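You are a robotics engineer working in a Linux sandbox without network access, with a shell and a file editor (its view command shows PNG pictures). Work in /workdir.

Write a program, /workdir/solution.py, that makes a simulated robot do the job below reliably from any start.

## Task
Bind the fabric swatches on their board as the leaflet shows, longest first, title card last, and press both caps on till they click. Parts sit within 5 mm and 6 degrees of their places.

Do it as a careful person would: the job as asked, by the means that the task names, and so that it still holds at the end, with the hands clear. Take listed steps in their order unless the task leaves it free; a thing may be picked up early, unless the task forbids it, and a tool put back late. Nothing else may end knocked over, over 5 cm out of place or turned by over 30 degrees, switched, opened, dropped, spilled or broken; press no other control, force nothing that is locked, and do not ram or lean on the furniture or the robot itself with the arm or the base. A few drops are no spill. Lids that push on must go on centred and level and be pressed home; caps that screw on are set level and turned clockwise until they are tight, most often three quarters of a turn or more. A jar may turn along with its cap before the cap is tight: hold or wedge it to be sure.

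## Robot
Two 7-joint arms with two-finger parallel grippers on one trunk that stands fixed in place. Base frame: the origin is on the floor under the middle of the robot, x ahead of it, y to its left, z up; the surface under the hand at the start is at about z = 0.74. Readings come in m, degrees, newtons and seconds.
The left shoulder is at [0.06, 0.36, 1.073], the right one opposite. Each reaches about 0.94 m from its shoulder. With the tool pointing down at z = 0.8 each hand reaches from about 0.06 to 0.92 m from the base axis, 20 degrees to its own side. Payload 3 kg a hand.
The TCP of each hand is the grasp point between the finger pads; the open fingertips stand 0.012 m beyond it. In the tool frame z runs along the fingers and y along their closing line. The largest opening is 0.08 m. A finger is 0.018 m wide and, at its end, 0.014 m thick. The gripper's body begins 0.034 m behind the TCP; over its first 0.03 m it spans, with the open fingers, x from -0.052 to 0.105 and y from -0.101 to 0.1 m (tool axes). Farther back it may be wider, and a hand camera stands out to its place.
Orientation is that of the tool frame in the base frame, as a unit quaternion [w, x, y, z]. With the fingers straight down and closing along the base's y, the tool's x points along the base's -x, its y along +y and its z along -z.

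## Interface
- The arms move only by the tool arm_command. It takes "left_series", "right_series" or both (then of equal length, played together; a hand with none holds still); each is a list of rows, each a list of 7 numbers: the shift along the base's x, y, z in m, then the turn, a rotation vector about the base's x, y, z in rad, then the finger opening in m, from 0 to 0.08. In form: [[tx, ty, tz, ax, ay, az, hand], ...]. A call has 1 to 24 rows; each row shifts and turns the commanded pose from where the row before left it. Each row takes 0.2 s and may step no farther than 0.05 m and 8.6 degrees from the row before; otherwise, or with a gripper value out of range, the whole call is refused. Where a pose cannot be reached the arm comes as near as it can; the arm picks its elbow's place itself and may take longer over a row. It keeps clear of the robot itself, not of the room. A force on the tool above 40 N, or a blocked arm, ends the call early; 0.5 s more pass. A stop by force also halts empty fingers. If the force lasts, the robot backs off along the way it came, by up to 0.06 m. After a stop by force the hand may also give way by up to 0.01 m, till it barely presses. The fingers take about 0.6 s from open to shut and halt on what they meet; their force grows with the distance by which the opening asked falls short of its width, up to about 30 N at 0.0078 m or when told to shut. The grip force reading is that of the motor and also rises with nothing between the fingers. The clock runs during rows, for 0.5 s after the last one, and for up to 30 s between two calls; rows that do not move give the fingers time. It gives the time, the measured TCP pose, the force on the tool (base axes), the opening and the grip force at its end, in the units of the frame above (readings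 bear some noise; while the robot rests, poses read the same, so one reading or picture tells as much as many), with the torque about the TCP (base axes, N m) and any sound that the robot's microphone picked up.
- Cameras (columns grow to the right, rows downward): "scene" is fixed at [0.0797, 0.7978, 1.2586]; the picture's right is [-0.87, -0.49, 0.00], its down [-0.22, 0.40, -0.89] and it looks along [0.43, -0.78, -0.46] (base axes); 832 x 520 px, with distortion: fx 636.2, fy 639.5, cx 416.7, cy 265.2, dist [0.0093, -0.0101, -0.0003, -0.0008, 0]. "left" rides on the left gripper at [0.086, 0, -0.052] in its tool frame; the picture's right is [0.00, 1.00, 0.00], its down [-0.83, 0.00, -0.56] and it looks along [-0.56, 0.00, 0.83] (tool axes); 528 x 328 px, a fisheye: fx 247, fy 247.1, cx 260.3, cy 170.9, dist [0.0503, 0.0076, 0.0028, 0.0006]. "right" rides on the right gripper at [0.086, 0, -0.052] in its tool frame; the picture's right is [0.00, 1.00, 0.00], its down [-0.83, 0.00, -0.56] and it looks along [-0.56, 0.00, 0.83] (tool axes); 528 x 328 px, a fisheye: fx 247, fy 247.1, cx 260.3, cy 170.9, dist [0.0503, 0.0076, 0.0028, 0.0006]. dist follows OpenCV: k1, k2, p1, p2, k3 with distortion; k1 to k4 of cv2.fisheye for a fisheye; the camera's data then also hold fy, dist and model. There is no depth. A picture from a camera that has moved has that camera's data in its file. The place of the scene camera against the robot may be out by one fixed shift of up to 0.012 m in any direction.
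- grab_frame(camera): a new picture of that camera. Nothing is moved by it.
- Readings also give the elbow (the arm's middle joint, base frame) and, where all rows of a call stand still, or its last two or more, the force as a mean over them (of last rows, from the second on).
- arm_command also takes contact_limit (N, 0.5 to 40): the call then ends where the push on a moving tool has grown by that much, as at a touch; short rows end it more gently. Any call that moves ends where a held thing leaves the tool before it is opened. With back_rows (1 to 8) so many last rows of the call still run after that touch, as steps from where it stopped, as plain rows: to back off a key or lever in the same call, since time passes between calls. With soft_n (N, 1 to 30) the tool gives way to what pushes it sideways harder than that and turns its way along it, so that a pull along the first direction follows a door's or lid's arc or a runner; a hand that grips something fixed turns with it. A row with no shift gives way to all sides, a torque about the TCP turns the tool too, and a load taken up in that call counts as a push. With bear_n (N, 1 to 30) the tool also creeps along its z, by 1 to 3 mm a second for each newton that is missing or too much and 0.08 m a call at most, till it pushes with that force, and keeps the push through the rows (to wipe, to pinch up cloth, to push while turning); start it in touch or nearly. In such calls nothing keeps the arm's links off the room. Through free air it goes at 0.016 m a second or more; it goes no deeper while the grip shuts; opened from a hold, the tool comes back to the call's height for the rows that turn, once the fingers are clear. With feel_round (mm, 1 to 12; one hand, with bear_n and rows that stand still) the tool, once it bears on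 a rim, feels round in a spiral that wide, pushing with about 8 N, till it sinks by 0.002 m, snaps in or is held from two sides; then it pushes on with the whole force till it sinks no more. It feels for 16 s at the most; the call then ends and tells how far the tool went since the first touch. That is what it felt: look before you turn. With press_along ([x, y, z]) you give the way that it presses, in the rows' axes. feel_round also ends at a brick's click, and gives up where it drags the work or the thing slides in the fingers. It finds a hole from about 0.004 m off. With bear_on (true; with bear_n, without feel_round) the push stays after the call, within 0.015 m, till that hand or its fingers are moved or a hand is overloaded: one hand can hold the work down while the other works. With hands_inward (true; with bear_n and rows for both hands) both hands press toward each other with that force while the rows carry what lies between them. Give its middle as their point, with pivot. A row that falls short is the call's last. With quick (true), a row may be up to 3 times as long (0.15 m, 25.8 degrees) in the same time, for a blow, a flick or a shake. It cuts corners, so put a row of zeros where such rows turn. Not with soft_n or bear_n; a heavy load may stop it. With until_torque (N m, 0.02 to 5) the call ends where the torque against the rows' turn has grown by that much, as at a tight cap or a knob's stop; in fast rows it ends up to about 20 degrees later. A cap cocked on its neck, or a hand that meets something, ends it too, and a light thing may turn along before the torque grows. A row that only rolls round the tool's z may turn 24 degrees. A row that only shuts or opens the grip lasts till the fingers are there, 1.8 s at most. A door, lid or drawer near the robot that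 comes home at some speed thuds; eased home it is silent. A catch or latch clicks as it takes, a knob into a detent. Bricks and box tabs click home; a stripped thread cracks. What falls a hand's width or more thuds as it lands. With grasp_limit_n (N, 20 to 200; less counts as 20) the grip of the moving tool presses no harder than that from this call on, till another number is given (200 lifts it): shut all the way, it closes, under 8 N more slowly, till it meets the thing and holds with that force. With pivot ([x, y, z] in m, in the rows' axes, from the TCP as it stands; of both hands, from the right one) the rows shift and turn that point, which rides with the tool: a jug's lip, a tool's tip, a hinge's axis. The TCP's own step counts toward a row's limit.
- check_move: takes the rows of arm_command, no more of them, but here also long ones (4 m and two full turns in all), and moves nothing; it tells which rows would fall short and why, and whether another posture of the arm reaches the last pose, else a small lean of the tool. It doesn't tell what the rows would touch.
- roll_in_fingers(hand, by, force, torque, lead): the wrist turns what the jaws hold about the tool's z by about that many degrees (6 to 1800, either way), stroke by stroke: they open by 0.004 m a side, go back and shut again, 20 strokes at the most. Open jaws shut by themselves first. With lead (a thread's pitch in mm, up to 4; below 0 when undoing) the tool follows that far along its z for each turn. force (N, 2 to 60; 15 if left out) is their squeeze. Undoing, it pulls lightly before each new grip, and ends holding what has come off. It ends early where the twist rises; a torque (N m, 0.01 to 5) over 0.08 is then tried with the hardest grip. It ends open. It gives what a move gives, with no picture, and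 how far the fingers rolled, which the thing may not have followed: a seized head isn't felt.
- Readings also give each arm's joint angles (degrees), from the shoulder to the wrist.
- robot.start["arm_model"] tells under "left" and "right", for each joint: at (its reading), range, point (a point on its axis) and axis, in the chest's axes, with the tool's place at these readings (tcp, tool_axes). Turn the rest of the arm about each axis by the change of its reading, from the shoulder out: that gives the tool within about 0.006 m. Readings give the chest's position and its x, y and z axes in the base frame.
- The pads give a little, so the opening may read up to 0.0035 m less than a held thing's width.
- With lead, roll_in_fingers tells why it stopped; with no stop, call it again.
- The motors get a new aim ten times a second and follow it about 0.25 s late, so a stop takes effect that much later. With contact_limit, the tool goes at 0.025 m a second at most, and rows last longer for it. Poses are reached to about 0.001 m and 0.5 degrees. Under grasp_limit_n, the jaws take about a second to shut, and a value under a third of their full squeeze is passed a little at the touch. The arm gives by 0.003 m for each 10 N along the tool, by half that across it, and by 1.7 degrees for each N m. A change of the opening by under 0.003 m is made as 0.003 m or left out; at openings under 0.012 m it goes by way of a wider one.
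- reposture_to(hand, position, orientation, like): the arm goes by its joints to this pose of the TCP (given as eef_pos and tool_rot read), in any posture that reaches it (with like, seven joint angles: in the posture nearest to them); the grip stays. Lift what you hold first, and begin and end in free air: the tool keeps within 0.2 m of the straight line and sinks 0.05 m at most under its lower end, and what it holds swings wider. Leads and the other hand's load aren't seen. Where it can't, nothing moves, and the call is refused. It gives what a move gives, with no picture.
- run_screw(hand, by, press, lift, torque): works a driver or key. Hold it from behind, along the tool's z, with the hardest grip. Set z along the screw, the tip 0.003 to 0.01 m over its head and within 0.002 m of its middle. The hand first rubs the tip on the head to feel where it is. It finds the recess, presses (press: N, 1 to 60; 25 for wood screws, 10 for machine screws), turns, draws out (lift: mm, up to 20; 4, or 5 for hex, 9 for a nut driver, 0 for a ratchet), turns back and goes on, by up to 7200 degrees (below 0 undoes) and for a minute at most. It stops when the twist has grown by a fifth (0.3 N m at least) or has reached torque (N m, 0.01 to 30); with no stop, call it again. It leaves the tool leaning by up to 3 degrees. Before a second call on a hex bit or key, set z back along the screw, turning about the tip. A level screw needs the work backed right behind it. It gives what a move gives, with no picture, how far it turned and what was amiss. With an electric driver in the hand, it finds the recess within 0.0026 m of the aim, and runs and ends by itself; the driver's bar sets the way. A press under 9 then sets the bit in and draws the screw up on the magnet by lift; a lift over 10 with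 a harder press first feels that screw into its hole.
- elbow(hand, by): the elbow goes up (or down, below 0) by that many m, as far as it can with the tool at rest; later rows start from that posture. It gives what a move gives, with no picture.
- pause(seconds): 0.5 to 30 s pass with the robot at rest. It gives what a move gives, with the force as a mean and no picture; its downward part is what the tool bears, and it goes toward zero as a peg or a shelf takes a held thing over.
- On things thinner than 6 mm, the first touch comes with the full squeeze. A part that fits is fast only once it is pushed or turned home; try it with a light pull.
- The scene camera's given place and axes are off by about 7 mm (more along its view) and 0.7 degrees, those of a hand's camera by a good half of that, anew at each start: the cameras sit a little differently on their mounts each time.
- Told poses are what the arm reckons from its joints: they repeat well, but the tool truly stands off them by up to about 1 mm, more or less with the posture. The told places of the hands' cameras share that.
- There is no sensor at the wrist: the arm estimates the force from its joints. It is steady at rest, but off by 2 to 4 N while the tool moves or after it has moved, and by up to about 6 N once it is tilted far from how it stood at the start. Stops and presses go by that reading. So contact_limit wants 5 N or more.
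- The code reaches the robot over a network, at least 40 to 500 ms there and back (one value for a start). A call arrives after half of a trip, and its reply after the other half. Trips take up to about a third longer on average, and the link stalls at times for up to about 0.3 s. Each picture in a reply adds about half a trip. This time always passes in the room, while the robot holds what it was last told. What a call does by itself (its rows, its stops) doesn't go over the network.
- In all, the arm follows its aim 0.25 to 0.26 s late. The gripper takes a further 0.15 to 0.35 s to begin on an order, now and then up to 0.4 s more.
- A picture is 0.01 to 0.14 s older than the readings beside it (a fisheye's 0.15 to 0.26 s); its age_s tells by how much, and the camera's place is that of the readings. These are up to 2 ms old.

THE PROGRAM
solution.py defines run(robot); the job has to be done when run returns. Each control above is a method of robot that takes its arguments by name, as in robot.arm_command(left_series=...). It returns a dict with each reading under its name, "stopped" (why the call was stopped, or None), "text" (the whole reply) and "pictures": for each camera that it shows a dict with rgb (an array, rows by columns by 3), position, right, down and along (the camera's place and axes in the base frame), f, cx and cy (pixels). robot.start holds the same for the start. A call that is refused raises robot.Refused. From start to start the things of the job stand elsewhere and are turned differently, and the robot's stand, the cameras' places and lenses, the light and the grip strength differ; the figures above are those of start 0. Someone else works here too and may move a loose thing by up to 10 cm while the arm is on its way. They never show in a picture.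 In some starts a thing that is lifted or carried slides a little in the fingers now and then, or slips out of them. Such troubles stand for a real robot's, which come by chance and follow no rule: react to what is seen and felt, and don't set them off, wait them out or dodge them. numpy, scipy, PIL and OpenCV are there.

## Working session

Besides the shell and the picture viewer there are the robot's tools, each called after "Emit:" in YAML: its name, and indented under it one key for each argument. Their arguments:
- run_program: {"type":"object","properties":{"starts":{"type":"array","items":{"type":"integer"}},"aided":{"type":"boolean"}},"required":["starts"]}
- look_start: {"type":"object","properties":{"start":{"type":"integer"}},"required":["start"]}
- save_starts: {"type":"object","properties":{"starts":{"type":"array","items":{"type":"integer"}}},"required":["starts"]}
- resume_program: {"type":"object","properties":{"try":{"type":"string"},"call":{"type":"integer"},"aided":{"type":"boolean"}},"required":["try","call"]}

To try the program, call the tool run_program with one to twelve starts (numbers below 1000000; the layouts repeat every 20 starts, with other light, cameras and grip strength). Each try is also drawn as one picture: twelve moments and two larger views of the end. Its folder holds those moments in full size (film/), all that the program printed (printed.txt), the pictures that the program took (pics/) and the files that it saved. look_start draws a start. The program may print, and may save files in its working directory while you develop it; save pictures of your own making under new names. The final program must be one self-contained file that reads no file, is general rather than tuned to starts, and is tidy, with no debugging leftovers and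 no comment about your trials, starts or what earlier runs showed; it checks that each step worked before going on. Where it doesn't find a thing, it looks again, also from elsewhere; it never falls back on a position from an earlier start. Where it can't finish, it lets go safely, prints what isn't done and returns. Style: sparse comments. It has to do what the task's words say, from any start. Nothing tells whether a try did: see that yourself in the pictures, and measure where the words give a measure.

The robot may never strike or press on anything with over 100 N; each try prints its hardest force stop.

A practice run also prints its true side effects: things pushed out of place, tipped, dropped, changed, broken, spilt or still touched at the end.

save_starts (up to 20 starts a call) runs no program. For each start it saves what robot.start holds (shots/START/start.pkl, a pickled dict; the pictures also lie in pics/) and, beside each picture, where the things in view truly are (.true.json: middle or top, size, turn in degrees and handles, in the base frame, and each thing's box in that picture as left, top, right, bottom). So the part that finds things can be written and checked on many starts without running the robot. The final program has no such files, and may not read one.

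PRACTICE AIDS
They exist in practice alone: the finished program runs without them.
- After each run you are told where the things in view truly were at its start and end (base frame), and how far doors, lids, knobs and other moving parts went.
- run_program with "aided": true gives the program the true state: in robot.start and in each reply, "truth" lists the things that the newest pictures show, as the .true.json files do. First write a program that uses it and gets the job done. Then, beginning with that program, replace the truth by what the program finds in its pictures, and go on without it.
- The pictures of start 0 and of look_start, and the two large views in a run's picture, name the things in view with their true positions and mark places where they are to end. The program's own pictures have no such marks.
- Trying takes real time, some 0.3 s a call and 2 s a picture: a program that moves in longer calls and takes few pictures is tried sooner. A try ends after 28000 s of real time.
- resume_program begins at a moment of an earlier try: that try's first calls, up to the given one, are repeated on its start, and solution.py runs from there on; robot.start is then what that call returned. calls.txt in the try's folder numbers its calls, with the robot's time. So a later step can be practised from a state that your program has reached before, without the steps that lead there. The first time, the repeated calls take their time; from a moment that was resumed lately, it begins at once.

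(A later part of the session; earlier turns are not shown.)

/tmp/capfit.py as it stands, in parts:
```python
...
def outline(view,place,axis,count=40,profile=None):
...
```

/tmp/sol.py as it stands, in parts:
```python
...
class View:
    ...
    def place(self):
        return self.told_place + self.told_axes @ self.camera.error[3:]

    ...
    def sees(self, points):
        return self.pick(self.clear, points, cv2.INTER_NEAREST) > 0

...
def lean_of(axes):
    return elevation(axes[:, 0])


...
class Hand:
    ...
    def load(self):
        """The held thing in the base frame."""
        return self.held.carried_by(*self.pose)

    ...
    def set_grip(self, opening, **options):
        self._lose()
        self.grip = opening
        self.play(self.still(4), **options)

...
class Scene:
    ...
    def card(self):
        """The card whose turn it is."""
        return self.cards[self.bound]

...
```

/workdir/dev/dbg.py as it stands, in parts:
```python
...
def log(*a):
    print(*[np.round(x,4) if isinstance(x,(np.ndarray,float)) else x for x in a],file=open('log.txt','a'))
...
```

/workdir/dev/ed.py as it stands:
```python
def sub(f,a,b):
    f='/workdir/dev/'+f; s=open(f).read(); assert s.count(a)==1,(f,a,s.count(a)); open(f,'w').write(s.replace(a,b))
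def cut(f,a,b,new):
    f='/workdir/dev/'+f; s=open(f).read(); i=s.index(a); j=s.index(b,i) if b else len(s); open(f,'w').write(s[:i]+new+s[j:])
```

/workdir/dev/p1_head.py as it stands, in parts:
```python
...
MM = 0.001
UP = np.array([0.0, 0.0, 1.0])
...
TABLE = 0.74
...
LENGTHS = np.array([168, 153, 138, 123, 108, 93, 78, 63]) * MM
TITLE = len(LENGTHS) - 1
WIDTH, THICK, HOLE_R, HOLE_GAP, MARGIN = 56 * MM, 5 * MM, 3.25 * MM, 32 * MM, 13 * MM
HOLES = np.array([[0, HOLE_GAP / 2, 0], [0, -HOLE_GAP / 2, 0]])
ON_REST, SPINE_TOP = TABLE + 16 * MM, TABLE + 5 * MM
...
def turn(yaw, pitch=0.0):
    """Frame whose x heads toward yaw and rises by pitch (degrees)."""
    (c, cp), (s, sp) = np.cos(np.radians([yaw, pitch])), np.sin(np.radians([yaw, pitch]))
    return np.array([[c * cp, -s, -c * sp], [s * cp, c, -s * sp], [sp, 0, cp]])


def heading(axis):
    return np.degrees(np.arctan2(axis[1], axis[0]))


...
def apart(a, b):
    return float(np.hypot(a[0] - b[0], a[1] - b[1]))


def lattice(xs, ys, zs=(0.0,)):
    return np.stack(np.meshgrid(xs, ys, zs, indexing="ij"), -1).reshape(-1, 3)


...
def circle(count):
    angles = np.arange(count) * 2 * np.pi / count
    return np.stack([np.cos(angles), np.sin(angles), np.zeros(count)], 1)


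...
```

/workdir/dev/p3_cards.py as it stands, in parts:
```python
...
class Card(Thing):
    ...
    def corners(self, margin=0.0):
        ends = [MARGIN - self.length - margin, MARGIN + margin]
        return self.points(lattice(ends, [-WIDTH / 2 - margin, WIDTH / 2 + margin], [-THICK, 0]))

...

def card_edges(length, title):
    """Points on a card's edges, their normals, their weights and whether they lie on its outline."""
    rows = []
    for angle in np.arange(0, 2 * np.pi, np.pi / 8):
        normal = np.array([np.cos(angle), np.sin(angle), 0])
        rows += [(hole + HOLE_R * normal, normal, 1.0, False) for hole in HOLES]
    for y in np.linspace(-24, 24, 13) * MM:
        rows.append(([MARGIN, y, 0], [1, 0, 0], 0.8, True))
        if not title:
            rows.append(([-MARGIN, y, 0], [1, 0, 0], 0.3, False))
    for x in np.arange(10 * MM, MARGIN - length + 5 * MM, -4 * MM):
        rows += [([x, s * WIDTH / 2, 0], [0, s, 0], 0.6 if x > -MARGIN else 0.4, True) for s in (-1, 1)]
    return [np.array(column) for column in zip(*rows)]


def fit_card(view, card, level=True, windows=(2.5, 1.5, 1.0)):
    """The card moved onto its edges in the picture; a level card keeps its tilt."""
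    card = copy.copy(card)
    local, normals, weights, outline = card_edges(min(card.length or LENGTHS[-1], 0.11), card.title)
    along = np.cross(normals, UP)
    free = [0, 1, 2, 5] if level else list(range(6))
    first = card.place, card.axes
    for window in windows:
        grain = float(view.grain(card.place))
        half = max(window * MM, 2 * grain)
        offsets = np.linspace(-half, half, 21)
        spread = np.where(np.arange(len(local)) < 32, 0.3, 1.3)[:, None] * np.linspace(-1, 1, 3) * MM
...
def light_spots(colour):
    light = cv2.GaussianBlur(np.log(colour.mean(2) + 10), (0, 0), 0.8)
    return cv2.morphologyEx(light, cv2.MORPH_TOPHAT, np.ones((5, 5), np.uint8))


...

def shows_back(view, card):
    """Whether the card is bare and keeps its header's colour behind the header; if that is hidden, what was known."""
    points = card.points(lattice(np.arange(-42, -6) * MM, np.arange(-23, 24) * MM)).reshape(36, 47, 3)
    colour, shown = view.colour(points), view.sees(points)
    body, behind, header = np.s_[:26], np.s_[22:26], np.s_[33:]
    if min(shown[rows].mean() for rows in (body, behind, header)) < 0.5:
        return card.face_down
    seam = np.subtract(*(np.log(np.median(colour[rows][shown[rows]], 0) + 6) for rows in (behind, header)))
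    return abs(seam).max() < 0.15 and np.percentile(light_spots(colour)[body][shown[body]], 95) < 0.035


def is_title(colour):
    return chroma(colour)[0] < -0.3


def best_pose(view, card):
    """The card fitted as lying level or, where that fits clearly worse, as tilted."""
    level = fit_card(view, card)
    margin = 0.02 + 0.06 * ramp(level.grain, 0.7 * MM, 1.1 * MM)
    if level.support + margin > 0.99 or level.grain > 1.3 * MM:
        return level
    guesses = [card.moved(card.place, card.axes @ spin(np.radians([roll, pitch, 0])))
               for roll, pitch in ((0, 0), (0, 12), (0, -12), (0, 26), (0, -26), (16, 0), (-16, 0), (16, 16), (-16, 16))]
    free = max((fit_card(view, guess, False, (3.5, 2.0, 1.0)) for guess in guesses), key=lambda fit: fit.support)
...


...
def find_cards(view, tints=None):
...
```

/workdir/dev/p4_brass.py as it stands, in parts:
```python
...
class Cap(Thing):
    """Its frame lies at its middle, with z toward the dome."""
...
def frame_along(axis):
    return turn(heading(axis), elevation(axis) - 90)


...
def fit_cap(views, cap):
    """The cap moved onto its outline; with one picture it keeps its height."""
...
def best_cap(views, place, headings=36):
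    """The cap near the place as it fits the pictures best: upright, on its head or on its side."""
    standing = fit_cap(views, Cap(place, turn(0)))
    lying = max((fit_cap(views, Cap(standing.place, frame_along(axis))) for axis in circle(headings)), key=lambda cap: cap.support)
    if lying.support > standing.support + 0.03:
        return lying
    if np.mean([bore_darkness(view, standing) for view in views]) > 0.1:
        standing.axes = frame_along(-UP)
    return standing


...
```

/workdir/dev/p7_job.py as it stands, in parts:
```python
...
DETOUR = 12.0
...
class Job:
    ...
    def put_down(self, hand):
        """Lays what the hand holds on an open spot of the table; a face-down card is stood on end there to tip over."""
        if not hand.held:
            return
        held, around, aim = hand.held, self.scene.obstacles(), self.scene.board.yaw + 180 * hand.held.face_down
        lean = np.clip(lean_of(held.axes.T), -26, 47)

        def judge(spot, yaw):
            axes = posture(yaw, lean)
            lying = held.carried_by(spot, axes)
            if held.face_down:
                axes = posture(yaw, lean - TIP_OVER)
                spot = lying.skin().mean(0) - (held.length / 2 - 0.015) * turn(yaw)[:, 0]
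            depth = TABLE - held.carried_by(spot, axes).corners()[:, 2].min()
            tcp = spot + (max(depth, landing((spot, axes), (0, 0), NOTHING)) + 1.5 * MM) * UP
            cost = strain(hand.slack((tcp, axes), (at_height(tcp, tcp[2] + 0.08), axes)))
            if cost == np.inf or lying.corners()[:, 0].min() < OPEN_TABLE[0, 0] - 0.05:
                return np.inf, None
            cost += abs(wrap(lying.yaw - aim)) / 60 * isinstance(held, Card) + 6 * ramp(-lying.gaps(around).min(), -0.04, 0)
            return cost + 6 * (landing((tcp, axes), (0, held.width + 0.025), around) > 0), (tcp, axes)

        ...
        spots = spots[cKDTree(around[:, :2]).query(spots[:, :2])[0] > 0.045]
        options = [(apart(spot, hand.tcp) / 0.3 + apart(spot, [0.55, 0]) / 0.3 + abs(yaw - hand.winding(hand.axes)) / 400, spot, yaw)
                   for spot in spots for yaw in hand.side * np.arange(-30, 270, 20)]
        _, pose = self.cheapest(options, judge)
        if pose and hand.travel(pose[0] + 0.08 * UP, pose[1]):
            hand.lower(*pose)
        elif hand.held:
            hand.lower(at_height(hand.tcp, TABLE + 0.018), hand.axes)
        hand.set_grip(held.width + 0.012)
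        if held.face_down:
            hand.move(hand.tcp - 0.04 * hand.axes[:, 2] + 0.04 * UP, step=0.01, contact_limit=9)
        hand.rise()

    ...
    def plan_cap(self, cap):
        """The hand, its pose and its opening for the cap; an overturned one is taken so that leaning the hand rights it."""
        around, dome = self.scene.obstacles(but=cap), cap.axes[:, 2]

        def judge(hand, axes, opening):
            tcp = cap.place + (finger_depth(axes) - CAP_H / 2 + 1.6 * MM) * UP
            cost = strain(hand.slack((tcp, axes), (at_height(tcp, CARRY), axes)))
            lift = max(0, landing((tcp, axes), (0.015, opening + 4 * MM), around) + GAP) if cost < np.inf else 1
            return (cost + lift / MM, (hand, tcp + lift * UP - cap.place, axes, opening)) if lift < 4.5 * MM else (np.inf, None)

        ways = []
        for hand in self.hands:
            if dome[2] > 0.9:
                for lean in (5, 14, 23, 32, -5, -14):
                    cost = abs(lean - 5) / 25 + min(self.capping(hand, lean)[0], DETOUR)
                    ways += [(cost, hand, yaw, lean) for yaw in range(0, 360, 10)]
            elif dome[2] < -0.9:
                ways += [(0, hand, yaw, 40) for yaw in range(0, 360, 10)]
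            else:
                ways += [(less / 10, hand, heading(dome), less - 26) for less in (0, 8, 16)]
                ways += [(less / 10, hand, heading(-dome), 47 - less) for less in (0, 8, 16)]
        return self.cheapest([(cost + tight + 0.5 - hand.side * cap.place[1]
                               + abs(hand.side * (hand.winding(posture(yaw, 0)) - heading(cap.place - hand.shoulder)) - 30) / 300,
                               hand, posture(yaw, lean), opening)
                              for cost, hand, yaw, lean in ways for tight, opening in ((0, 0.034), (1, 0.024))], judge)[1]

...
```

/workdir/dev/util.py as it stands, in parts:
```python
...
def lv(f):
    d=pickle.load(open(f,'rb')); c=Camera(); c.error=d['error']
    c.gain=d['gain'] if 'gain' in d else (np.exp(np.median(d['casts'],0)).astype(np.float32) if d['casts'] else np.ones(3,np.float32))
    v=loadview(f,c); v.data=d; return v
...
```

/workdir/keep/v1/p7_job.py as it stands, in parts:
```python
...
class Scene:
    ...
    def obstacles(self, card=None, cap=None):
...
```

```bash
cd /workdir/dev && python - <<'E'
from ed import *
cut('p3_cards.py','def shows_back(','def is_title(','''def shows_back(view, card):
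    """Whether the title card shows no lettering, or a swatch only its bare backing; if that is hidden, what was known."""
    points = card.points(lattice(np.arange(-42, -6) * MM, np.arange(-23, 24) * MM)).reshape(36, 47, 3)
    colour, shown = view.colour(points), view.sees(points)
    body, behind, header = np.s_[:26], np.s_[22:26], np.s_[33:]
    if min(shown[rows].mean() for rows in (body, behind, header)) < 0.5:
        return card.face_down
    if card.title:
        red, green, _ = cv2.blur(colour, (3, 3))[body][shown[body]].T + 1
        return np.ptp(np.percentile(red - green * np.median(red / green), (20, 90))) < 0.16 * np.median(green)
    seam = np.subtract(*(np.log(np.median(colour[rows][shown[rows]], 0) + 6) for rows in (behind, header)))
    return abs(seam).max() < 0.22 and np.percentile(light_spots(colour)[body][shown[body]], 95) < 0.05


''')
cut('p3_cards.py','def card_edges(','def fit_card(','''def card_edges(card):
    """Points on a card's edges, their normals, their weights and whether they lie on its outline."""
    rows = [(hole + HOLE_R * normal, normal, 1.0, False) for normal in circle(16) for hole in HOLES]
    for y in np.linspace(-24, 24, 13) * MM:
        rows.append(([MARGIN, y, 0], [1, 0, 0], 0.8, True))
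        if not (card.title or card.face_down):
            rows.append(([-MARGIN, y, 0], [1, 0, 0], 0.3, False))
    body_width = BACKING if card.face_down and not card.title else WIDTH
    for x in np.arange(10 * MM, MARGIN - min(card.length or LENGTHS[TITLE], 0.11) + 5 * MM, -4 * MM):
        width, weight = (WIDTH, 0.6) if x > -MARGIN else (body_width, 0.4)
        rows += [([x, side * width / 2, 0], [0, side, 0], weight, True) for side in (-1, 1)]
    return [np.array(column) for column in zip(*rows)]


''')
sub('p3_cards.py','card_edges(min(card.length or LENGTHS[-1], 0.11), card.title)','card_edges(card)')
sub('p1_head.py','HOLES = np','BACKING = 54.4 * MM\nHOLES = np')
sub('p3_cards.py','''    level = fit_card(view, card)
    margin''','''    card.face_down = shows_back(view, fit_card(view, card))
    level = fit_card(view, card)
    margin''')
sub('p3_cards.py','''    return free if free.tilt > 4 and free.support > level.support + margin else level''','''    possible = free.corners()[:, 2].min() > TABLE - 5 * MM
    return free if possible and free.tilt > 4 and free.support > level.support + margin else level''')
sub('p4_brass.py','''    """The cap near the place as it fits the pictures best: upright, on its head or on its side."""
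    standing = fit_cap(views, Cap(place, turn(0)))
    lying = max((fit_cap(views, Cap(standing.place, frame_along(axis))) for axis in circle(headings)), key=lambda cap: cap.support)
''','''    """The cap near the place as it fits the pictures best: upright, on its head, on its side or on its dome's flank."""
    standing = fit_cap(views, Cap(place, turn(0)))
    domes = np.vstack([circle(headings), circle(headings // 2) - 1.38 * UP])
    lying = max((fit_cap(views, Cap(standing.place, frame_along(dome))) for dome in domes), key=lambda cap: cap.support)
''')
sub('p7_job.py','''                ways += [(less / 10, hand, heading(dome), less - 26) for less in (0, 8, 16)]
                ways += [(less / 10, hand, heading(-dome), 47 - less) for less in (0, 8, 16)]
''','''                for lean in (-26, -18, -10, 5, 18, 31, 39, 47):
                    costs = (lean + 26) / 10, DETOUR, (47 - lean) / 10, DETOUR
                    ways += [(cost, hand, heading(dome) + 90 * i, lean) for i, cost in enumerate(costs)]
''')
sub('p7_job.py','''        held, around, aim = hand.held, self.scene.obstacles(), self.scene.board.yaw + 180 * hand.held.face_down
        lean = np.clip(lean_of(held.axes.T), -26, 47)
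''','''        held, around = hand.held, self.scene.obstacles()
        lean = np.clip(lean_of(held.axes.T), -26, 47)
        tipping = held.face_down and lean > 37
        aim = self.scene.board.yaw + 180 * tipping
''')
sub('p7_job.py','''            if held.face_down:
                axes''','''            if tipping:
                axes''')
sub('p7_job.py','''        hand.set_grip(held.width + 0.012)
        if held.face_down:
''','''        tipping = tipping and hand.held
        hand.set_grip(held.width + 0.012)
        if tipping:
''')
E
cd /workdir; cat > /tmp/t11.py <<'E'
import sys; sys.path.insert(0,'/workdir/dev')
from util import *
import re
T=[np.array(t) for t in ((-.2,.17),(.37,.06),(-.11,-.15),(.13,-.57),(.01,.01),(.36,-.45),(.15,.23),(-.42,0))]
n=0
for f in sorted(glob.glob('/workdir/runs/022_start*/v*.pkl')):
    d=pickle.load(open(f,'rb'))
    D=[t for t in d['truth'] or [] if t['name'] in('fabric swatch','title card') and t['tilt']>150 and t['centre'][2]<0.77 and apart(t['centre'],d['pic']['position'])<0.1]
    if not D: continue
    n+=1
    if n%3: continue
    v=lv(f); t=D[0]
    C=[c for c in find_cards(v,T) if apart(c.points([MARGIN-t['size'][1]/2,0,0]),t['centre'])<0.02]
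    print(f[-16:-4],t['tilt'],[(bool(c.face_down),round(c.tilt),round(c.support,2),round(c.place[2]*1000,1)) for c in C],end=' | ')
E
python /tmp/t11.py; echo; cat > /tmp/t12.py <<'E'
import sys; sys.path.insert(0,'/workdir/dev')
from util import *
import re
for r in sorted(glob.glob('/workdir/runs/02[2-9]_start*')+glob.glob('/workdir/runs/019_start*')):
    looks=[]
    for l in open(r+'/log.txt'):
        if l.startswith('  look'): looks.append(l.split()[1])
        m=re.match(r'EXAMINE_CAP at (\[.*?\]).*true tilt (\d+)',l)
        if m:
            V=[lv(r+'/'+f) for f in looks[-3:]]; c=best_cap(V,np.array(eval(m[1]))/1000)
            print(f'{m[2]}->{c.tilt:.0f}/{c.support:.2f}',end=' ')
E
python /tmp/t12.py
```

```text
0->0/0.82 0->0/0.84 0->0/0.85 0->0/0.84 0->0/0.83 0->0/0.81 0->0/0.83 0->0/0.80 0->0/0.86 0->0/0.85 0->0/0.86 0->0/0.75 0->0/0.85 90->90/0.77 144->144/0.73 90->90/0.77 90->90/0.88 90->90/0.87 0->0/0.85 0->0/0.78 144->144/0.88 144->144/0.88 144->144/0.89 144->144/0.88 144->144/0.85 144->144/0.86 144->144/0.88 144->144/0.87 144->144/0.85 180->180/0.84 90->90/0.87 0->0/0.85 0->0/0.80 90->90/0.87 90->90/0.86 180->180/0.83 90->90/0.83 0->0/0.82 0->0/0.83 0->0/0.85 0->0/0.84 0->0/0.81 0->0/0.84 0->0/0.82 Traceback (most recent call last):
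  File "/tmp/t11.py", line 13, in <module>
    C=[c for c in find_cards(v,T) if apart(c.points([MARGIN-t['size'][1]/2,0,0]),t['centre'])<0.02]
                  ~~~~~~~~~~^^^^^
  File "/tmp/sol.py", line 489, in find_cards
    card = (fit_card if tints is None else best_pose)(view, Card(middle, turn(across + side), title=title))
  File "/tmp/sol.py", line 455, in best_pose
    possible = free.corners()[:, 2].min() > TABLE - 5 * MM
               ~~~~~~~~~~~~^^
  File "/tmp/sol.py", line 307, in corners
    ends = [MARGIN - self.length - margin, MARGIN + margin]
            ~~~~~~~^~~~~~~~~~~~~
TypeError: unsupported operand type(s) for -: 'float' and 'NoneType'
```

```bash
cd /workdir/dev; wc -l p*.py; cat p1_head.py p2_view.py p3_cards.py
```

```text
  122 p1_head.py
  172 p2_view.py
  211 p3_cards.py
  224 p4_brass.py
  241 p5_hand.py
  153 p6_scene.py
  600 p7_job.py
 1723 total
"""Binds the fabric swatches on their board, longest first, title card last, and presses both caps on."""
import copy

import cv2
import numpy as np
from scipy.optimize import linear_sum_assignment
from scipy.spatial import cKDTree
from scipy.spatial.transform import Rotation

MM = 0.001
UP = np.array([0.0, 0.0, 1.0])
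NOTHING = np.empty((0, 3))
TABLE = 0.74
CARRY = TABLE + 0.1
LEAFLET_SLOPE = 0.5

LENGTHS = np.array([168, 153, 138, 123, 108, 93, 78, 63]) * MM
TITLE = len(LENGTHS) - 1
WIDTH, THICK, HOLE_R, HOLE_GAP, MARGIN = 56 * MM, 5 * MM, 3.25 * MM, 32 * MM, 13 * MM
BACKING = 54.4 * MM
HOLES = np.array([[0, HOLE_GAP / 2, 0], [0, -HOLE_GAP / 2, 0]])
ON_REST, SPINE_TOP = TABLE + 16 * MM, TABLE + 5 * MM

BOARD_L, BOARD_W, BOARD_END = 195 * MM, 72 * MM, 30 * MM
BOARD_TOP, POST_TOP, POST_R = TABLE + 12 * MM, TABLE + 62 * MM, 2.25 * MM
WOOD, VIVID = np.array([0.27, -0.45]), 0.13

# A cap's profile as (height over its middle, radius), and the height of its middle when it is home.
CAP_R, CAP_H = 8.2 * MM, 16 * MM
CAP_PROFILE = np.array([(8.4, 2), (7.4, 5.5), (5.4, 8.15), (-7, 8.15), (-7.8, 7.3)]) * MM
CAP_HOME = TABLE + 60 * MM


def turn(yaw, pitch=0.0):
    """Frame whose x heads toward yaw and rises by pitch (degrees)."""
    (c, cp), (s, sp) = np.cos(np.radians([yaw, pitch])), np.sin(np.radians([yaw, pitch]))
    return np.array([[c * cp, -s, -c * sp], [s * cp, c, -s * sp], [sp, 0, cp]])


def heading(axis):
    return np.degrees(np.arctan2(axis[1], axis[0]))


def elevation(axis):
    return np.degrees(np.arctan2(axis[2], np.hypot(axis[0], axis[1])))


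def wrap(angle):
    return (angle + 180) % 360 - 180


def spin(vector):
    return Rotation.from_rotvec(vector).as_matrix()


def at_height(p, z):
    return np.array([p[0], p[1], z])


def apart(a, b):
    return float(np.hypot(a[0] - b[0], a[1] - b[1]))


def lattice(xs, ys, zs=(0.0,)):
    return np.stack(np.meshgrid(xs, ys, zs, indexing="ij"), -1).reshape(-1, 3)


def patch(x0, x1, half_width, z, step=4 * MM):
    xs = np.linspace(x0, x1, int((x1 - x0) / step) + 2)
    return lattice(xs, np.linspace(-half_width, half_width, int(2 * half_width / step) + 2), [z])


def circle(count):
    angles = np.arange(count) * 2 * np.pi / count
    return np.stack([np.cos(angles), np.sin(angles), np.zeros(count)], 1)


def ramp(x, low, high):
    return np.clip((x - low) / (high - low), 0, 1)


class Thing:
    """A loose part with a pose, in the base frame or, while it is held, in the tool's."""

    face_down = False

    def __init__(self, place, axes):
        self.place, self.axes, self.support = place, axes, 0.0

    @property
    def yaw(self):
        return heading(self.axes[:, 0])

    @property
    def tilt(self):
        return 90 - elevation(self.axes[:, 2])

    def points(self, local):
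        return self.place + np.asarray(local) @ self.axes.T

    def moved(self, place, axes=None):
        twin = copy.copy(self)
        twin.place, twin.axes = place, self.axes if axes is None else axes
        return twin

    def held_by(self, tcp, axes):
        return self.moved((self.place - tcp) @ axes, axes.T @ self.axes)

    def carried_by(self, tcp, axes):
        return self.moved(tcp + axes @ self.place, axes @ self.axes)

    def tool_pose(self, place, axes):
        """Pose of the hand that brings this held thing to the given pose."""
        tool = axes @ self.axes.T
        return place - tool @ self.place, tool

    def gaps(self, points):
        """Level distances of the points from it; below 0 over and under it."""
        ways = circle(16) @ turn(self.yaw).T
        return (points @ ways.T - (self.corners() @ ways.T).max(0)).max(1)


# ---------------------------------------------------------------- pictures

class Camera:
    """What has been learnt of one hand camera: its mounting error and its colour cast."""

    def __init__(self):
        self.error = np.zeros(6)
        self.gain = np.ones(3, np.float32)
        self.casts = []
        self.sightings = []

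    def learn_cast(self, view):
        points = lattice(np.arange(0.36, 0.76, 0.01), np.arange(-0.45, 0.55, 0.01), [TABLE])
        raw = view.pick(view.rgb, points[view.sees(points)])
        raw = raw[(raw.min(1) > 25) & (raw.max(1) < 250)]
        if len(raw) < 200:
            return
        chroma = np.log(raw / raw[:, 1:2])
        mode = np.median(chroma, 0)
        for radius in (0.15, 0.08, 0.05):
            near = np.linalg.norm(chroma - mode, axis=1) < radius
            if near.any():
                mode = chroma[near].mean(0)
        self.casts.append(mode)
        self.gain = np.exp(np.median(self.casts, 0)).astype(np.float32)

    def calibrate(self):
        """Fits the mounting error to the holes of cards that were seen on their rests from several places."""
        def misses(error):
            self.error = error
            out = [error[:3] / np.radians(0.4), error[3:] / (4 * MM)]
            for group in self.sightings:
                seen = np.array([view.hit(pixels, ON_REST)[:, :2] for view, pixels, _ in group])
                sigma = np.array([s for _, _, s in group])
                loose = np.hypot(sigma, 0.25 * MM)
                middles, gaps = seen.mean(1), seen[:, 0] - seen[:, 1]
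                gap = np.average(gaps, 0, sigma ** -2)
                out.append(((middles - np.average(middles, 0, loose ** -2)) / loose[:, None]).ravel())
                out.append(((gaps - gap * HOLE_GAP / np.linalg.norm(gap)) / sigma[:, None]).ravel())
            return np.concatenate(out)

        error = self.error
        for scale in (30, 8, 3, 2, 2):
            miss = misses(error)
            slope = np.array([misses(error + step) - miss for step in 1e-5 * np.eye(6)]).T / 1e-5
            weight = 1 / np.sqrt(1 + (miss / scale) ** 2)
            weight[:6] = 1
            error = error - np.linalg.lstsq(slope * weight[:, None], miss * weight, rcond=None)[0]
        self.error = error
        places = [np.array([view.hit(pixels, ON_REST).mean(0) for view, pixels, _ in group]) for group in self.sightings]
        return float(np.percentile(np.concatenate([np.linalg.norm(p - p.mean(0), axis=1) for p in places]), 90))


class View:
    """A hand camera's picture, with the pose of the hand that took it."""

    def __init__(self, picture, camera, tcp, axes, opening):
        self.camera, self.tcp, self.axes = camera, tcp, axes
        self.rgb = np.asarray(picture["rgb"], np.float32)
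        self.told_place = np.array(picture["position"], float)
        self.told_axes = Rotation.from_matrix(np.array([picture[k] for k in ("right", "down", "along")]).T).as_matrix()
        self.focal = np.array([picture["f"], picture["fy"]])
        self.middle = np.array([picture["cx"], picture["cy"]])
        self.lens = np.array(picture["dist"], float)
        self.clear = self._clear_part(opening)

    @property
    def place(self):
        return self.told_place + self.told_axes @ self.camera.error[3:]

    @property
    def frame(self):
        return self.told_axes @ spin(self.camera.error[:3])

    def _stretch(self, angle):
        return 1 + sum(k * angle ** (2 * i + 2) for i, k in enumerate(self.lens))

    def project(self, points):
        q = (points - self.place) @ self.frame
        off = np.hypot(q[..., 0], q[..., 1]) + 1e-12
        angle = np.arctan2(off, q[..., 2])
        return q[..., :2] * (angle * self._stretch(angle) / off)[..., None] * self.focal + self.middle

    def hit(self, pixels, z):
        """Where the pixels' rays meet the level plane at z."""
        m = (pixels - self.middle) / self.focal
        angle = off = np.linalg.norm(m, axis=-1, keepdims=True) + 1e-12
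        for _ in range(8):
            angle = off / self._stretch(angle)
        ray = np.concatenate([m * np.sin(angle) / off, np.cos(angle)], -1) @ self.frame.T
        return self.place + ray * (z - self.place[2]) / ray[..., 2:]

    def _clear_part(self, opening):
        rows, cols = np.indices(self.rgb.shape[:2])
        clear = (np.hypot(cols - self.middle[0], rows - self.middle[1]) < 1.1 * self.focal[0]).astype(np.uint8)
        clear[:2] = clear[-2:] = clear[:, :2] = clear[:, -2:] = 0
        for side in (-1, 1):
            pad = lattice([-0.011, 0.011], side * (opening / 2 + np.array([-0.001, 0.017])), [-0.011, 0.012])
            root = lattice([-0.013, 0.013], side * (opening / 2 + np.array([0.008, 0.03])), [-0.04, -0.022])
            heel = lattice([-0.02, 0.023], side * np.array([0.045, 0.105]), [-0.06, -0.035])
            for part in (pad, np.vstack([root, pad[(pad[:, 2] < 0) & (abs(pad[:, 1]) > opening / 2)]]), heel):
                self._blank(clear, self.tcp + part @ self.axes.T)
        return clear

    def _blank(self, clear, corners):
        cv2.fillConvexPoly(clear, cv2.convexHull(np.round(self.project(corners)).astype(np.int32)), 0)

    def without(self, *bodies):
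        """The same picture, leaving out what the convex bodies with these corners hide."""
        twin = copy.copy(self)
        twin.clear = self.clear.copy()
        for corners in bodies:
            self._blank(twin.clear, corners)
        return twin

    def pick(self, image, points, how=cv2.INTER_LINEAR):
        pixels = self.project(points).astype(np.float32).reshape(-1, 2)
        count = len(pixels)
        grid = np.resize(pixels, (count // 512 + 1, 512, 2))
        values = cv2.remap(image, grid, None, how, borderMode=cv2.BORDER_CONSTANT)
        return values.reshape(-1, *image.shape[2:])[:count].reshape(points.shape[:-1] + image.shape[2:])

    def sees(self, points):
        return self.pick(self.clear, points, cv2.INTER_NEAREST) > 0

    def colour(self, points):
        """Colours at the points, balanced so that the table is grey."""
        return np.maximum(self.pick(self.rgb, points, cv2.INTER_CUBIC), 0) / self.camera.gain

    def yellowness(self):
        return -chroma(cv2.GaussianBlur(self.rgb, (0, 0), 0.7) / self.camera.gain)[..., 1]

    def grain(self, points):
        """Size of a pixel on a level surface at the points."""
        reach = np.linalg.norm(points - self.place, axis=-1)
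        return reach / self.focal[0] * np.sqrt(reach / np.maximum(self.place[2] - points[..., 2], MM))


def chroma(colour):
    """Logarithms of red and blue over green."""
    logs = np.log(colour + 6)
    return np.stack([logs[..., 0] - logs[..., 1], logs[..., 2] - logs[..., 1]], -1)


def level_grid(centre, half_x, half_y, step, z):
    xs, ys = centre[0] + np.arange(-half_x, half_x, step), centre[1] + np.arange(-half_y, half_y, step)
    return lattice(xs, ys, [z]).reshape(len(xs), len(ys), 3)


def peaks(score, floor, spacing):
    top = cv2.dilate(score, np.ones((spacing, spacing), np.uint8))
    found = np.argwhere((score >= top) & (score > floor))
    return sorted(map(tuple, found), key=lambda at: -score[at])


def ring(radius):
    half = int(np.ceil(radius)) + 1
    rows, cols = np.indices((2 * half + 1, 2 * half + 1)) - half
    return (abs(np.hypot(rows, cols) - radius) < 0.6).astype(np.uint8)


def best_step(strength, offsets):
    """Place and height of the peak of each row, preferring those near offset 0."""
    at = np.argmax((strength * np.exp(-0.8 * (offsets / offsets[-1]) ** 2))[:, 1:-1], 1) + 1
    rows = np.arange(len(at))
    for _ in range(3):
        at = np.clip(at + np.argmax([strength[rows, at + k] for k in (-1, 0, 1)], 0) - 1, 1, len(offsets) - 2)
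    a, b, c = (strength[rows, at + k] for k in (-1, 0, 1))
    shift = np.clip(0.5 * (a - c) / np.minimum(a - 2 * b + c, -1e-9), -1, 1)
    return offsets[at] + shift * (offsets[1] - offsets[0]), np.where((b >= a) & (b >= c), b, 0)


# ---------------------------------------------------------------- cards

class Card(Thing):
    """Its frame lies on its top face midway between the holes, with x toward the punched end."""

    width = WIDTH

    def __init__(self, place, axes, length=None, title=False):
        super().__init__(place, axes)
        self.length, self.title, self.tint, self.grain = length, title, np.zeros(2), MM

    def corners(self, margin=0.0):
        ends = [MARGIN - self.length - margin, MARGIN + margin]
        return self.points(lattice(ends, [-WIDTH / 2 - margin, WIDTH / 2 + margin], [-THICK, 0]))

    def skin(self):
        return self.points(patch(MARGIN - self.length, MARGIN, WIDTH / 2, 0))

    def lies_like(self, other):
        near = np.linalg.norm(self.place - other.place) < 8 * MM and np.linalg.norm(self.axes - other.axes) < 0.15
        return near and self.face_down == other.face_down


def card_edges(card):
    """Points on a card's edges, their normals, their weights and whether they lie on its outline."""
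    rows = [(hole + HOLE_R * normal, normal, 1.0, False) for normal in circle(16) for hole in HOLES]
    for y in np.linspace(-24, 24, 13) * MM:
        rows.append(([MARGIN, y, 0], [1, 0, 0], 0.8, True))
        if not (card.title or card.face_down):
            rows.append(([-MARGIN, y, 0], [1, 0, 0], 0.3, False))
    body_width = BACKING if card.face_down and not card.title else WIDTH
    for x in np.arange(10 * MM, MARGIN - min(card.length or LENGTHS[TITLE], 0.11) + 5 * MM, -4 * MM):
        width, weight = (WIDTH, 0.6) if x > -MARGIN else (body_width, 0.4)
        rows += [([x, side * width / 2, 0], [0, side, 0], weight, True) for side in (-1, 1)]
    return [np.array(column) for column in zip(*rows)]


def fit_card(view, card, level=True, windows=(2.5, 1.5, 1.0)):
    """The card moved onto its edges in the picture; a level card keeps its tilt."""
    card = copy.copy(card)
    local, normals, weights, outline = card_edges(card)
    along = np.cross(normals, UP)
    free = [0, 1, 2, 5] if level else list(range(6))
    first = card.place, card.axes
    for window in windows:
        grain = float(view.grain(card.place))
        half = max(window * MM, 2 * grain)
        offsets = np.linspace(-half, half, 21)
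        spread = np.where(np.arange(len(local)) < 32, 0.3, 1.3)[:, None] * np.linspace(-1, 1, 3) * MM
        probes = (local[:, None, None] + offsets[None, :, None, None] * normals[:, None, None]
                  + spread[:, None, :, None] * along[:, None, None])
        step = 0.6 * grain * normals[:, None, None]
        ahead, behind = (view.colour(card.points(probes + s * step)).mean(2) for s in (1, -1))
        bright = np.maximum(ahead, behind).max((1, 2))[:, None] + 15
        shift, strength = best_step(np.linalg.norm(ahead - behind, axis=2) / bright, offsets)

        eye = (view.place - card.place) @ card.axes - local
        facing = np.sum(eye * normals, 1)
        usable = view.sees(card.points(probes[:, ::10, 1])).all(1) & ~(outline & (facing * THICK > 0.5 * MM * eye[:, 2]))
        weight = weights * usable * ramp(strength, 0.03, 0.12)
        # An edge point fixes the card only across the plane through the edge and the camera.
        across = normals - np.outer(facing / eye[:, 2], UP)
        jacobian = np.hstack([across, np.cross(local, across)])[:, free]
        drift = np.r_[(card.place - first[0]) @ card.axes, Rotation.from_matrix(first[1].T @ card.axes).as_rotvec()][free]
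        prior = np.diag(0.3 * grain / np.array([0.01, 0.01, 0.01, 0.1, 0.2, 0.2])[free])
        x, miss = np.zeros(len(free)), shift
        for scale in np.geomspace(half, 0.5 * grain, 6):
            w = weight / np.sqrt(1 + (miss / scale) ** 2)
            x = np.linalg.lstsq(np.vstack([jacobian * w[:, None], prior]), np.r_[shift * w, -prior @ drift], rcond=None)[0]
            miss = shift - jacobian @ x
        move = np.zeros(6)
        move[free] = x
        card.place, card.axes = card.points(move[:3]), card.axes @ spin(move[3:])
    good = (strength > 0.05) & (abs(miss) < max(0.45 * MM, 0.9 * grain))
    card.support = float(np.sum(good * usable * weights) / max(np.sum(usable * weights), 35))
    card.grain = grain
    return card


def light_spots(colour):
    light = cv2.GaussianBlur(np.log(colour.mean(2) + 10), (0, 0), 0.8)
    return cv2.morphologyEx(light, cv2.MORPH_TOPHAT, np.ones((5, 5), np.uint8))


def fabric_profile(view, card):
    """Chroma, pattern strength and visibility of the strip behind the card's header, by millimetres from its end."""
    xs = MARGIN - np.arange(-4, 200) * MM
    points = card.points(lattice(xs, np.arange(-25, 26) * MM)).reshape(len(xs), 51, 3)
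    colour, seen = view.colour(points), view.sees(points)
    spots, lanes = light_spots(colour), [np.s_[:, 1:10], np.s_[:, 41:50]]
    pattern = np.stack([spots[lane].max(1) for lane in lanes], 1)
    pattern = cv2.morphologyEx(pattern, cv2.MORPH_CLOSE, np.ones((9, 1), np.uint8))
    tint = np.stack([chroma(colour[lane].mean(1)) for lane in lanes], 1)
    visible = np.stack([seen[lane].all(1) for lane in lanes], 1)
    return tint[4:], pattern[4:], visible[4:]


def read_fabric(view, card):
    """Sets the card's tint and, if its far end shows, its length; returns how much it looks like fabric."""
    tint, pattern, visible = fabric_profile(view, card)
    near = visible[30:58]
    if near.sum() < 16:
        return 0.0
    card.tint, usual = tint[30:58][near].mean(0), np.median(pattern[30:58][near])
    tint = cv2.blur(tint, (1, 7))
    off = np.linalg.norm(tint - card.tint, axis=2)
    vivid = np.linalg.norm(card.tint)
    like = 1 - ramp(off, 0.03 + 0.3 * vivid, 0.05 + 0.6 * vivid)
    if vivid < VIVID:
        like = np.minimum(like, ramp(pattern / usual, 0.35, 0.65))
    votes = ((2 * like - 1) * visible).sum(1)
    end = 55 + int(np.argmax(np.cumsum(votes[55:185])))
    card.length = (end + (5 if vivid < VIVID else 1)) * MM if visible[end - 4:end + 10].any(1).all() else None
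    woody = np.linalg.norm(card.tint - WOOD) < 0.16
    return float(np.mean(like[30:58][near]) * max(ramp(usual, 0.03, 0.1), ramp(vivid, 0.1, 0.4) * (0.5 if woody else 1)))


def starts_in_place(view, card, tint):
    """Whether the card's colour or pattern begins where its pose wants it, and not a header's length farther back."""
    xs = np.arange(4, 11) if card.title else np.arange(-25, -14)
    points = card.points(lattice(xs * MM, np.arange(-25, 26) * MM)).reshape(len(xs), 51, 3)
    colour, shown = view.colour(points), view.sees(points)
    if shown.mean() < 0.5:
        return False
    if card.title:
        return is_title(np.median(colour[shown], 0))
    if np.linalg.norm(tint) < VIVID:
        darkest, usual = np.percentile(colour[shown], (3, 50))
        return darkest > 0.55 * usual and np.percentile(light_spots(colour)[shown], 90) > 0.075
    return np.linalg.norm(chroma(colour[shown].mean(0)) - tint) < 0.55 * np.linalg.norm(tint)


def shows_back(view, card):
    """Whether the title card shows no lettering, or a swatch only its bare backing; if that is hidden, what was known."""
    points = card.points(lattice(np.arange(-42, -6) * MM, np.arange(-23, 24) * MM)).reshape(36, 47, 3)
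    colour, shown = view.colour(points), view.sees(points)
    body, behind, header = np.s_[:26], np.s_[22:26], np.s_[33:]
    if min(shown[rows].mean() for rows in (body, behind, header)) < 0.5:
        return card.face_down
    if card.title:
        red, green, _ = cv2.blur(colour, (3, 3))[body][shown[body]].T + 1
        return np.ptp(np.percentile(red - green * np.median(red / green), (20, 90))) < 0.16 * np.median(green)
    seam = np.subtract(*(np.log(np.median(colour[rows][shown[rows]], 0) + 6) for rows in (behind, header)))
    return abs(seam).max() < 0.22 and np.percentile(light_spots(colour)[body][shown[body]], 95) < 0.05


def is_title(colour):
    return chroma(colour)[0] < -0.3


def best_pose(view, card):
    """The card fitted as lying level or, where that fits clearly worse, as tilted."""
    card.face_down = shows_back(view, fit_card(view, card))
    level = fit_card(view, card)
    margin = 0.02 + 0.06 * ramp(level.grain, 0.7 * MM, 1.1 * MM)
    if level.support + margin > 0.99 or level.grain > 1.3 * MM:
        return level
    guesses = [card.moved(card.place, card.axes @ spin(np.radians([roll, pitch, 0])))
               for roll, pitch in ((0, 0), (0, 12), (0, -12), (0, 26), (0, -26), (16, 0), (-16, 0), (16, 16), (-16, 16))]
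    free = max((fit_card(view, guess, False, (3.5, 2.0, 1.0)) for guess in guesses), key=lambda fit: fit.support)
    possible = free.corners()[:, 2].min() > TABLE - 5 * MM
    return free if possible and free.tilt > 4 and free.support > level.support + margin else level


def hole_pairs(view):
    """Middles and headings of the pairs of dark spots that may be a card's holes."""
    step, height = 0.8 * MM, view.place[2] - ON_REST
    grid = level_grid(view.place, min(0.3, 1.5 * height), min(0.32, 1.7 * height), step, ON_REST)
    light = cv2.GaussianBlur(np.log(view.colour(grid)[..., 1] + 10), (0, 0), 1.0)
    usable = cv2.erode((view.sees(grid) & (view.grain(grid) < 2.1 * MM)).astype(np.uint8), ring(7))
    score = (cv2.erode(light, ring(5.8 * MM / step)) - cv2.GaussianBlur(light, (0, 0), 1.3)) * usable
    holes = [grid[at] for at in peaks(score, 0.12, 9)[:80]]
    for i, a in enumerate(holes):
        for b in holes[:i]:
            scale = HOLE_GAP / max(apart(a, b), MM)
            if 1 - 0.055 / height < scale < 1.06 + 0.012 / height:
                middle = (a + b) / 2
                yield view.place + (middle - view.place) * (scale if abs(scale - 1) > 0.04 else 1), heading(a - b)


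def find_cards(view, tints=None):
    """The cards whose two holes show in the picture: level ones or, in any pose, those of the given tints."""
    plain = lattice(np.array([-9, -6.5, 6.5, 9]) * MM, np.linspace(-23, 23, 12) * MM)
    cards = []
    for middle, across in hole_pairs(view):
        header = view.colour(middle + plain @ turn(across + 90).T)
        header = header[chroma(header)[:, 1] > -0.25]
        if len(header) < 0.65 * len(plain) or np.log(header[:, 1] + 10).std() > 0.3 or chroma(header).std(0).max() > 0.07:
            continue
        title = is_title(header.mean(0))
        if not title and np.linalg.norm(chroma(header.mean(0))) > 0.22:
            continue
        options, scores = [], []
        for side in (90, -90):
            card = (fit_card if tints is None else best_pose)(view, Card(middle, turn(across + side), title=title))
            score = read_fabric(view, card) * card.support
            card.face_down = tints is not None and shows_back(view, card)
            if title:
                score *= card.tint[0] < -0.3
            elif card.face_down:
                score = 0.5 * ramp(card.support, 0.7, 0.83) * (card.grain < 1.4 * MM)
            elif tints is not None:
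                score *= 1 - ramp(min(np.linalg.norm(card.tint - tint) for tint in tints), 0.09, 0.16)
            options.append(card)
            scores.append(score)
        card = options[int(np.argmax(scores))]
        if card.support > 0.5 and max(scores) > 0.3 and min(scores) < 0.8 * max(scores):
            cards.append(card)
    return cards
```

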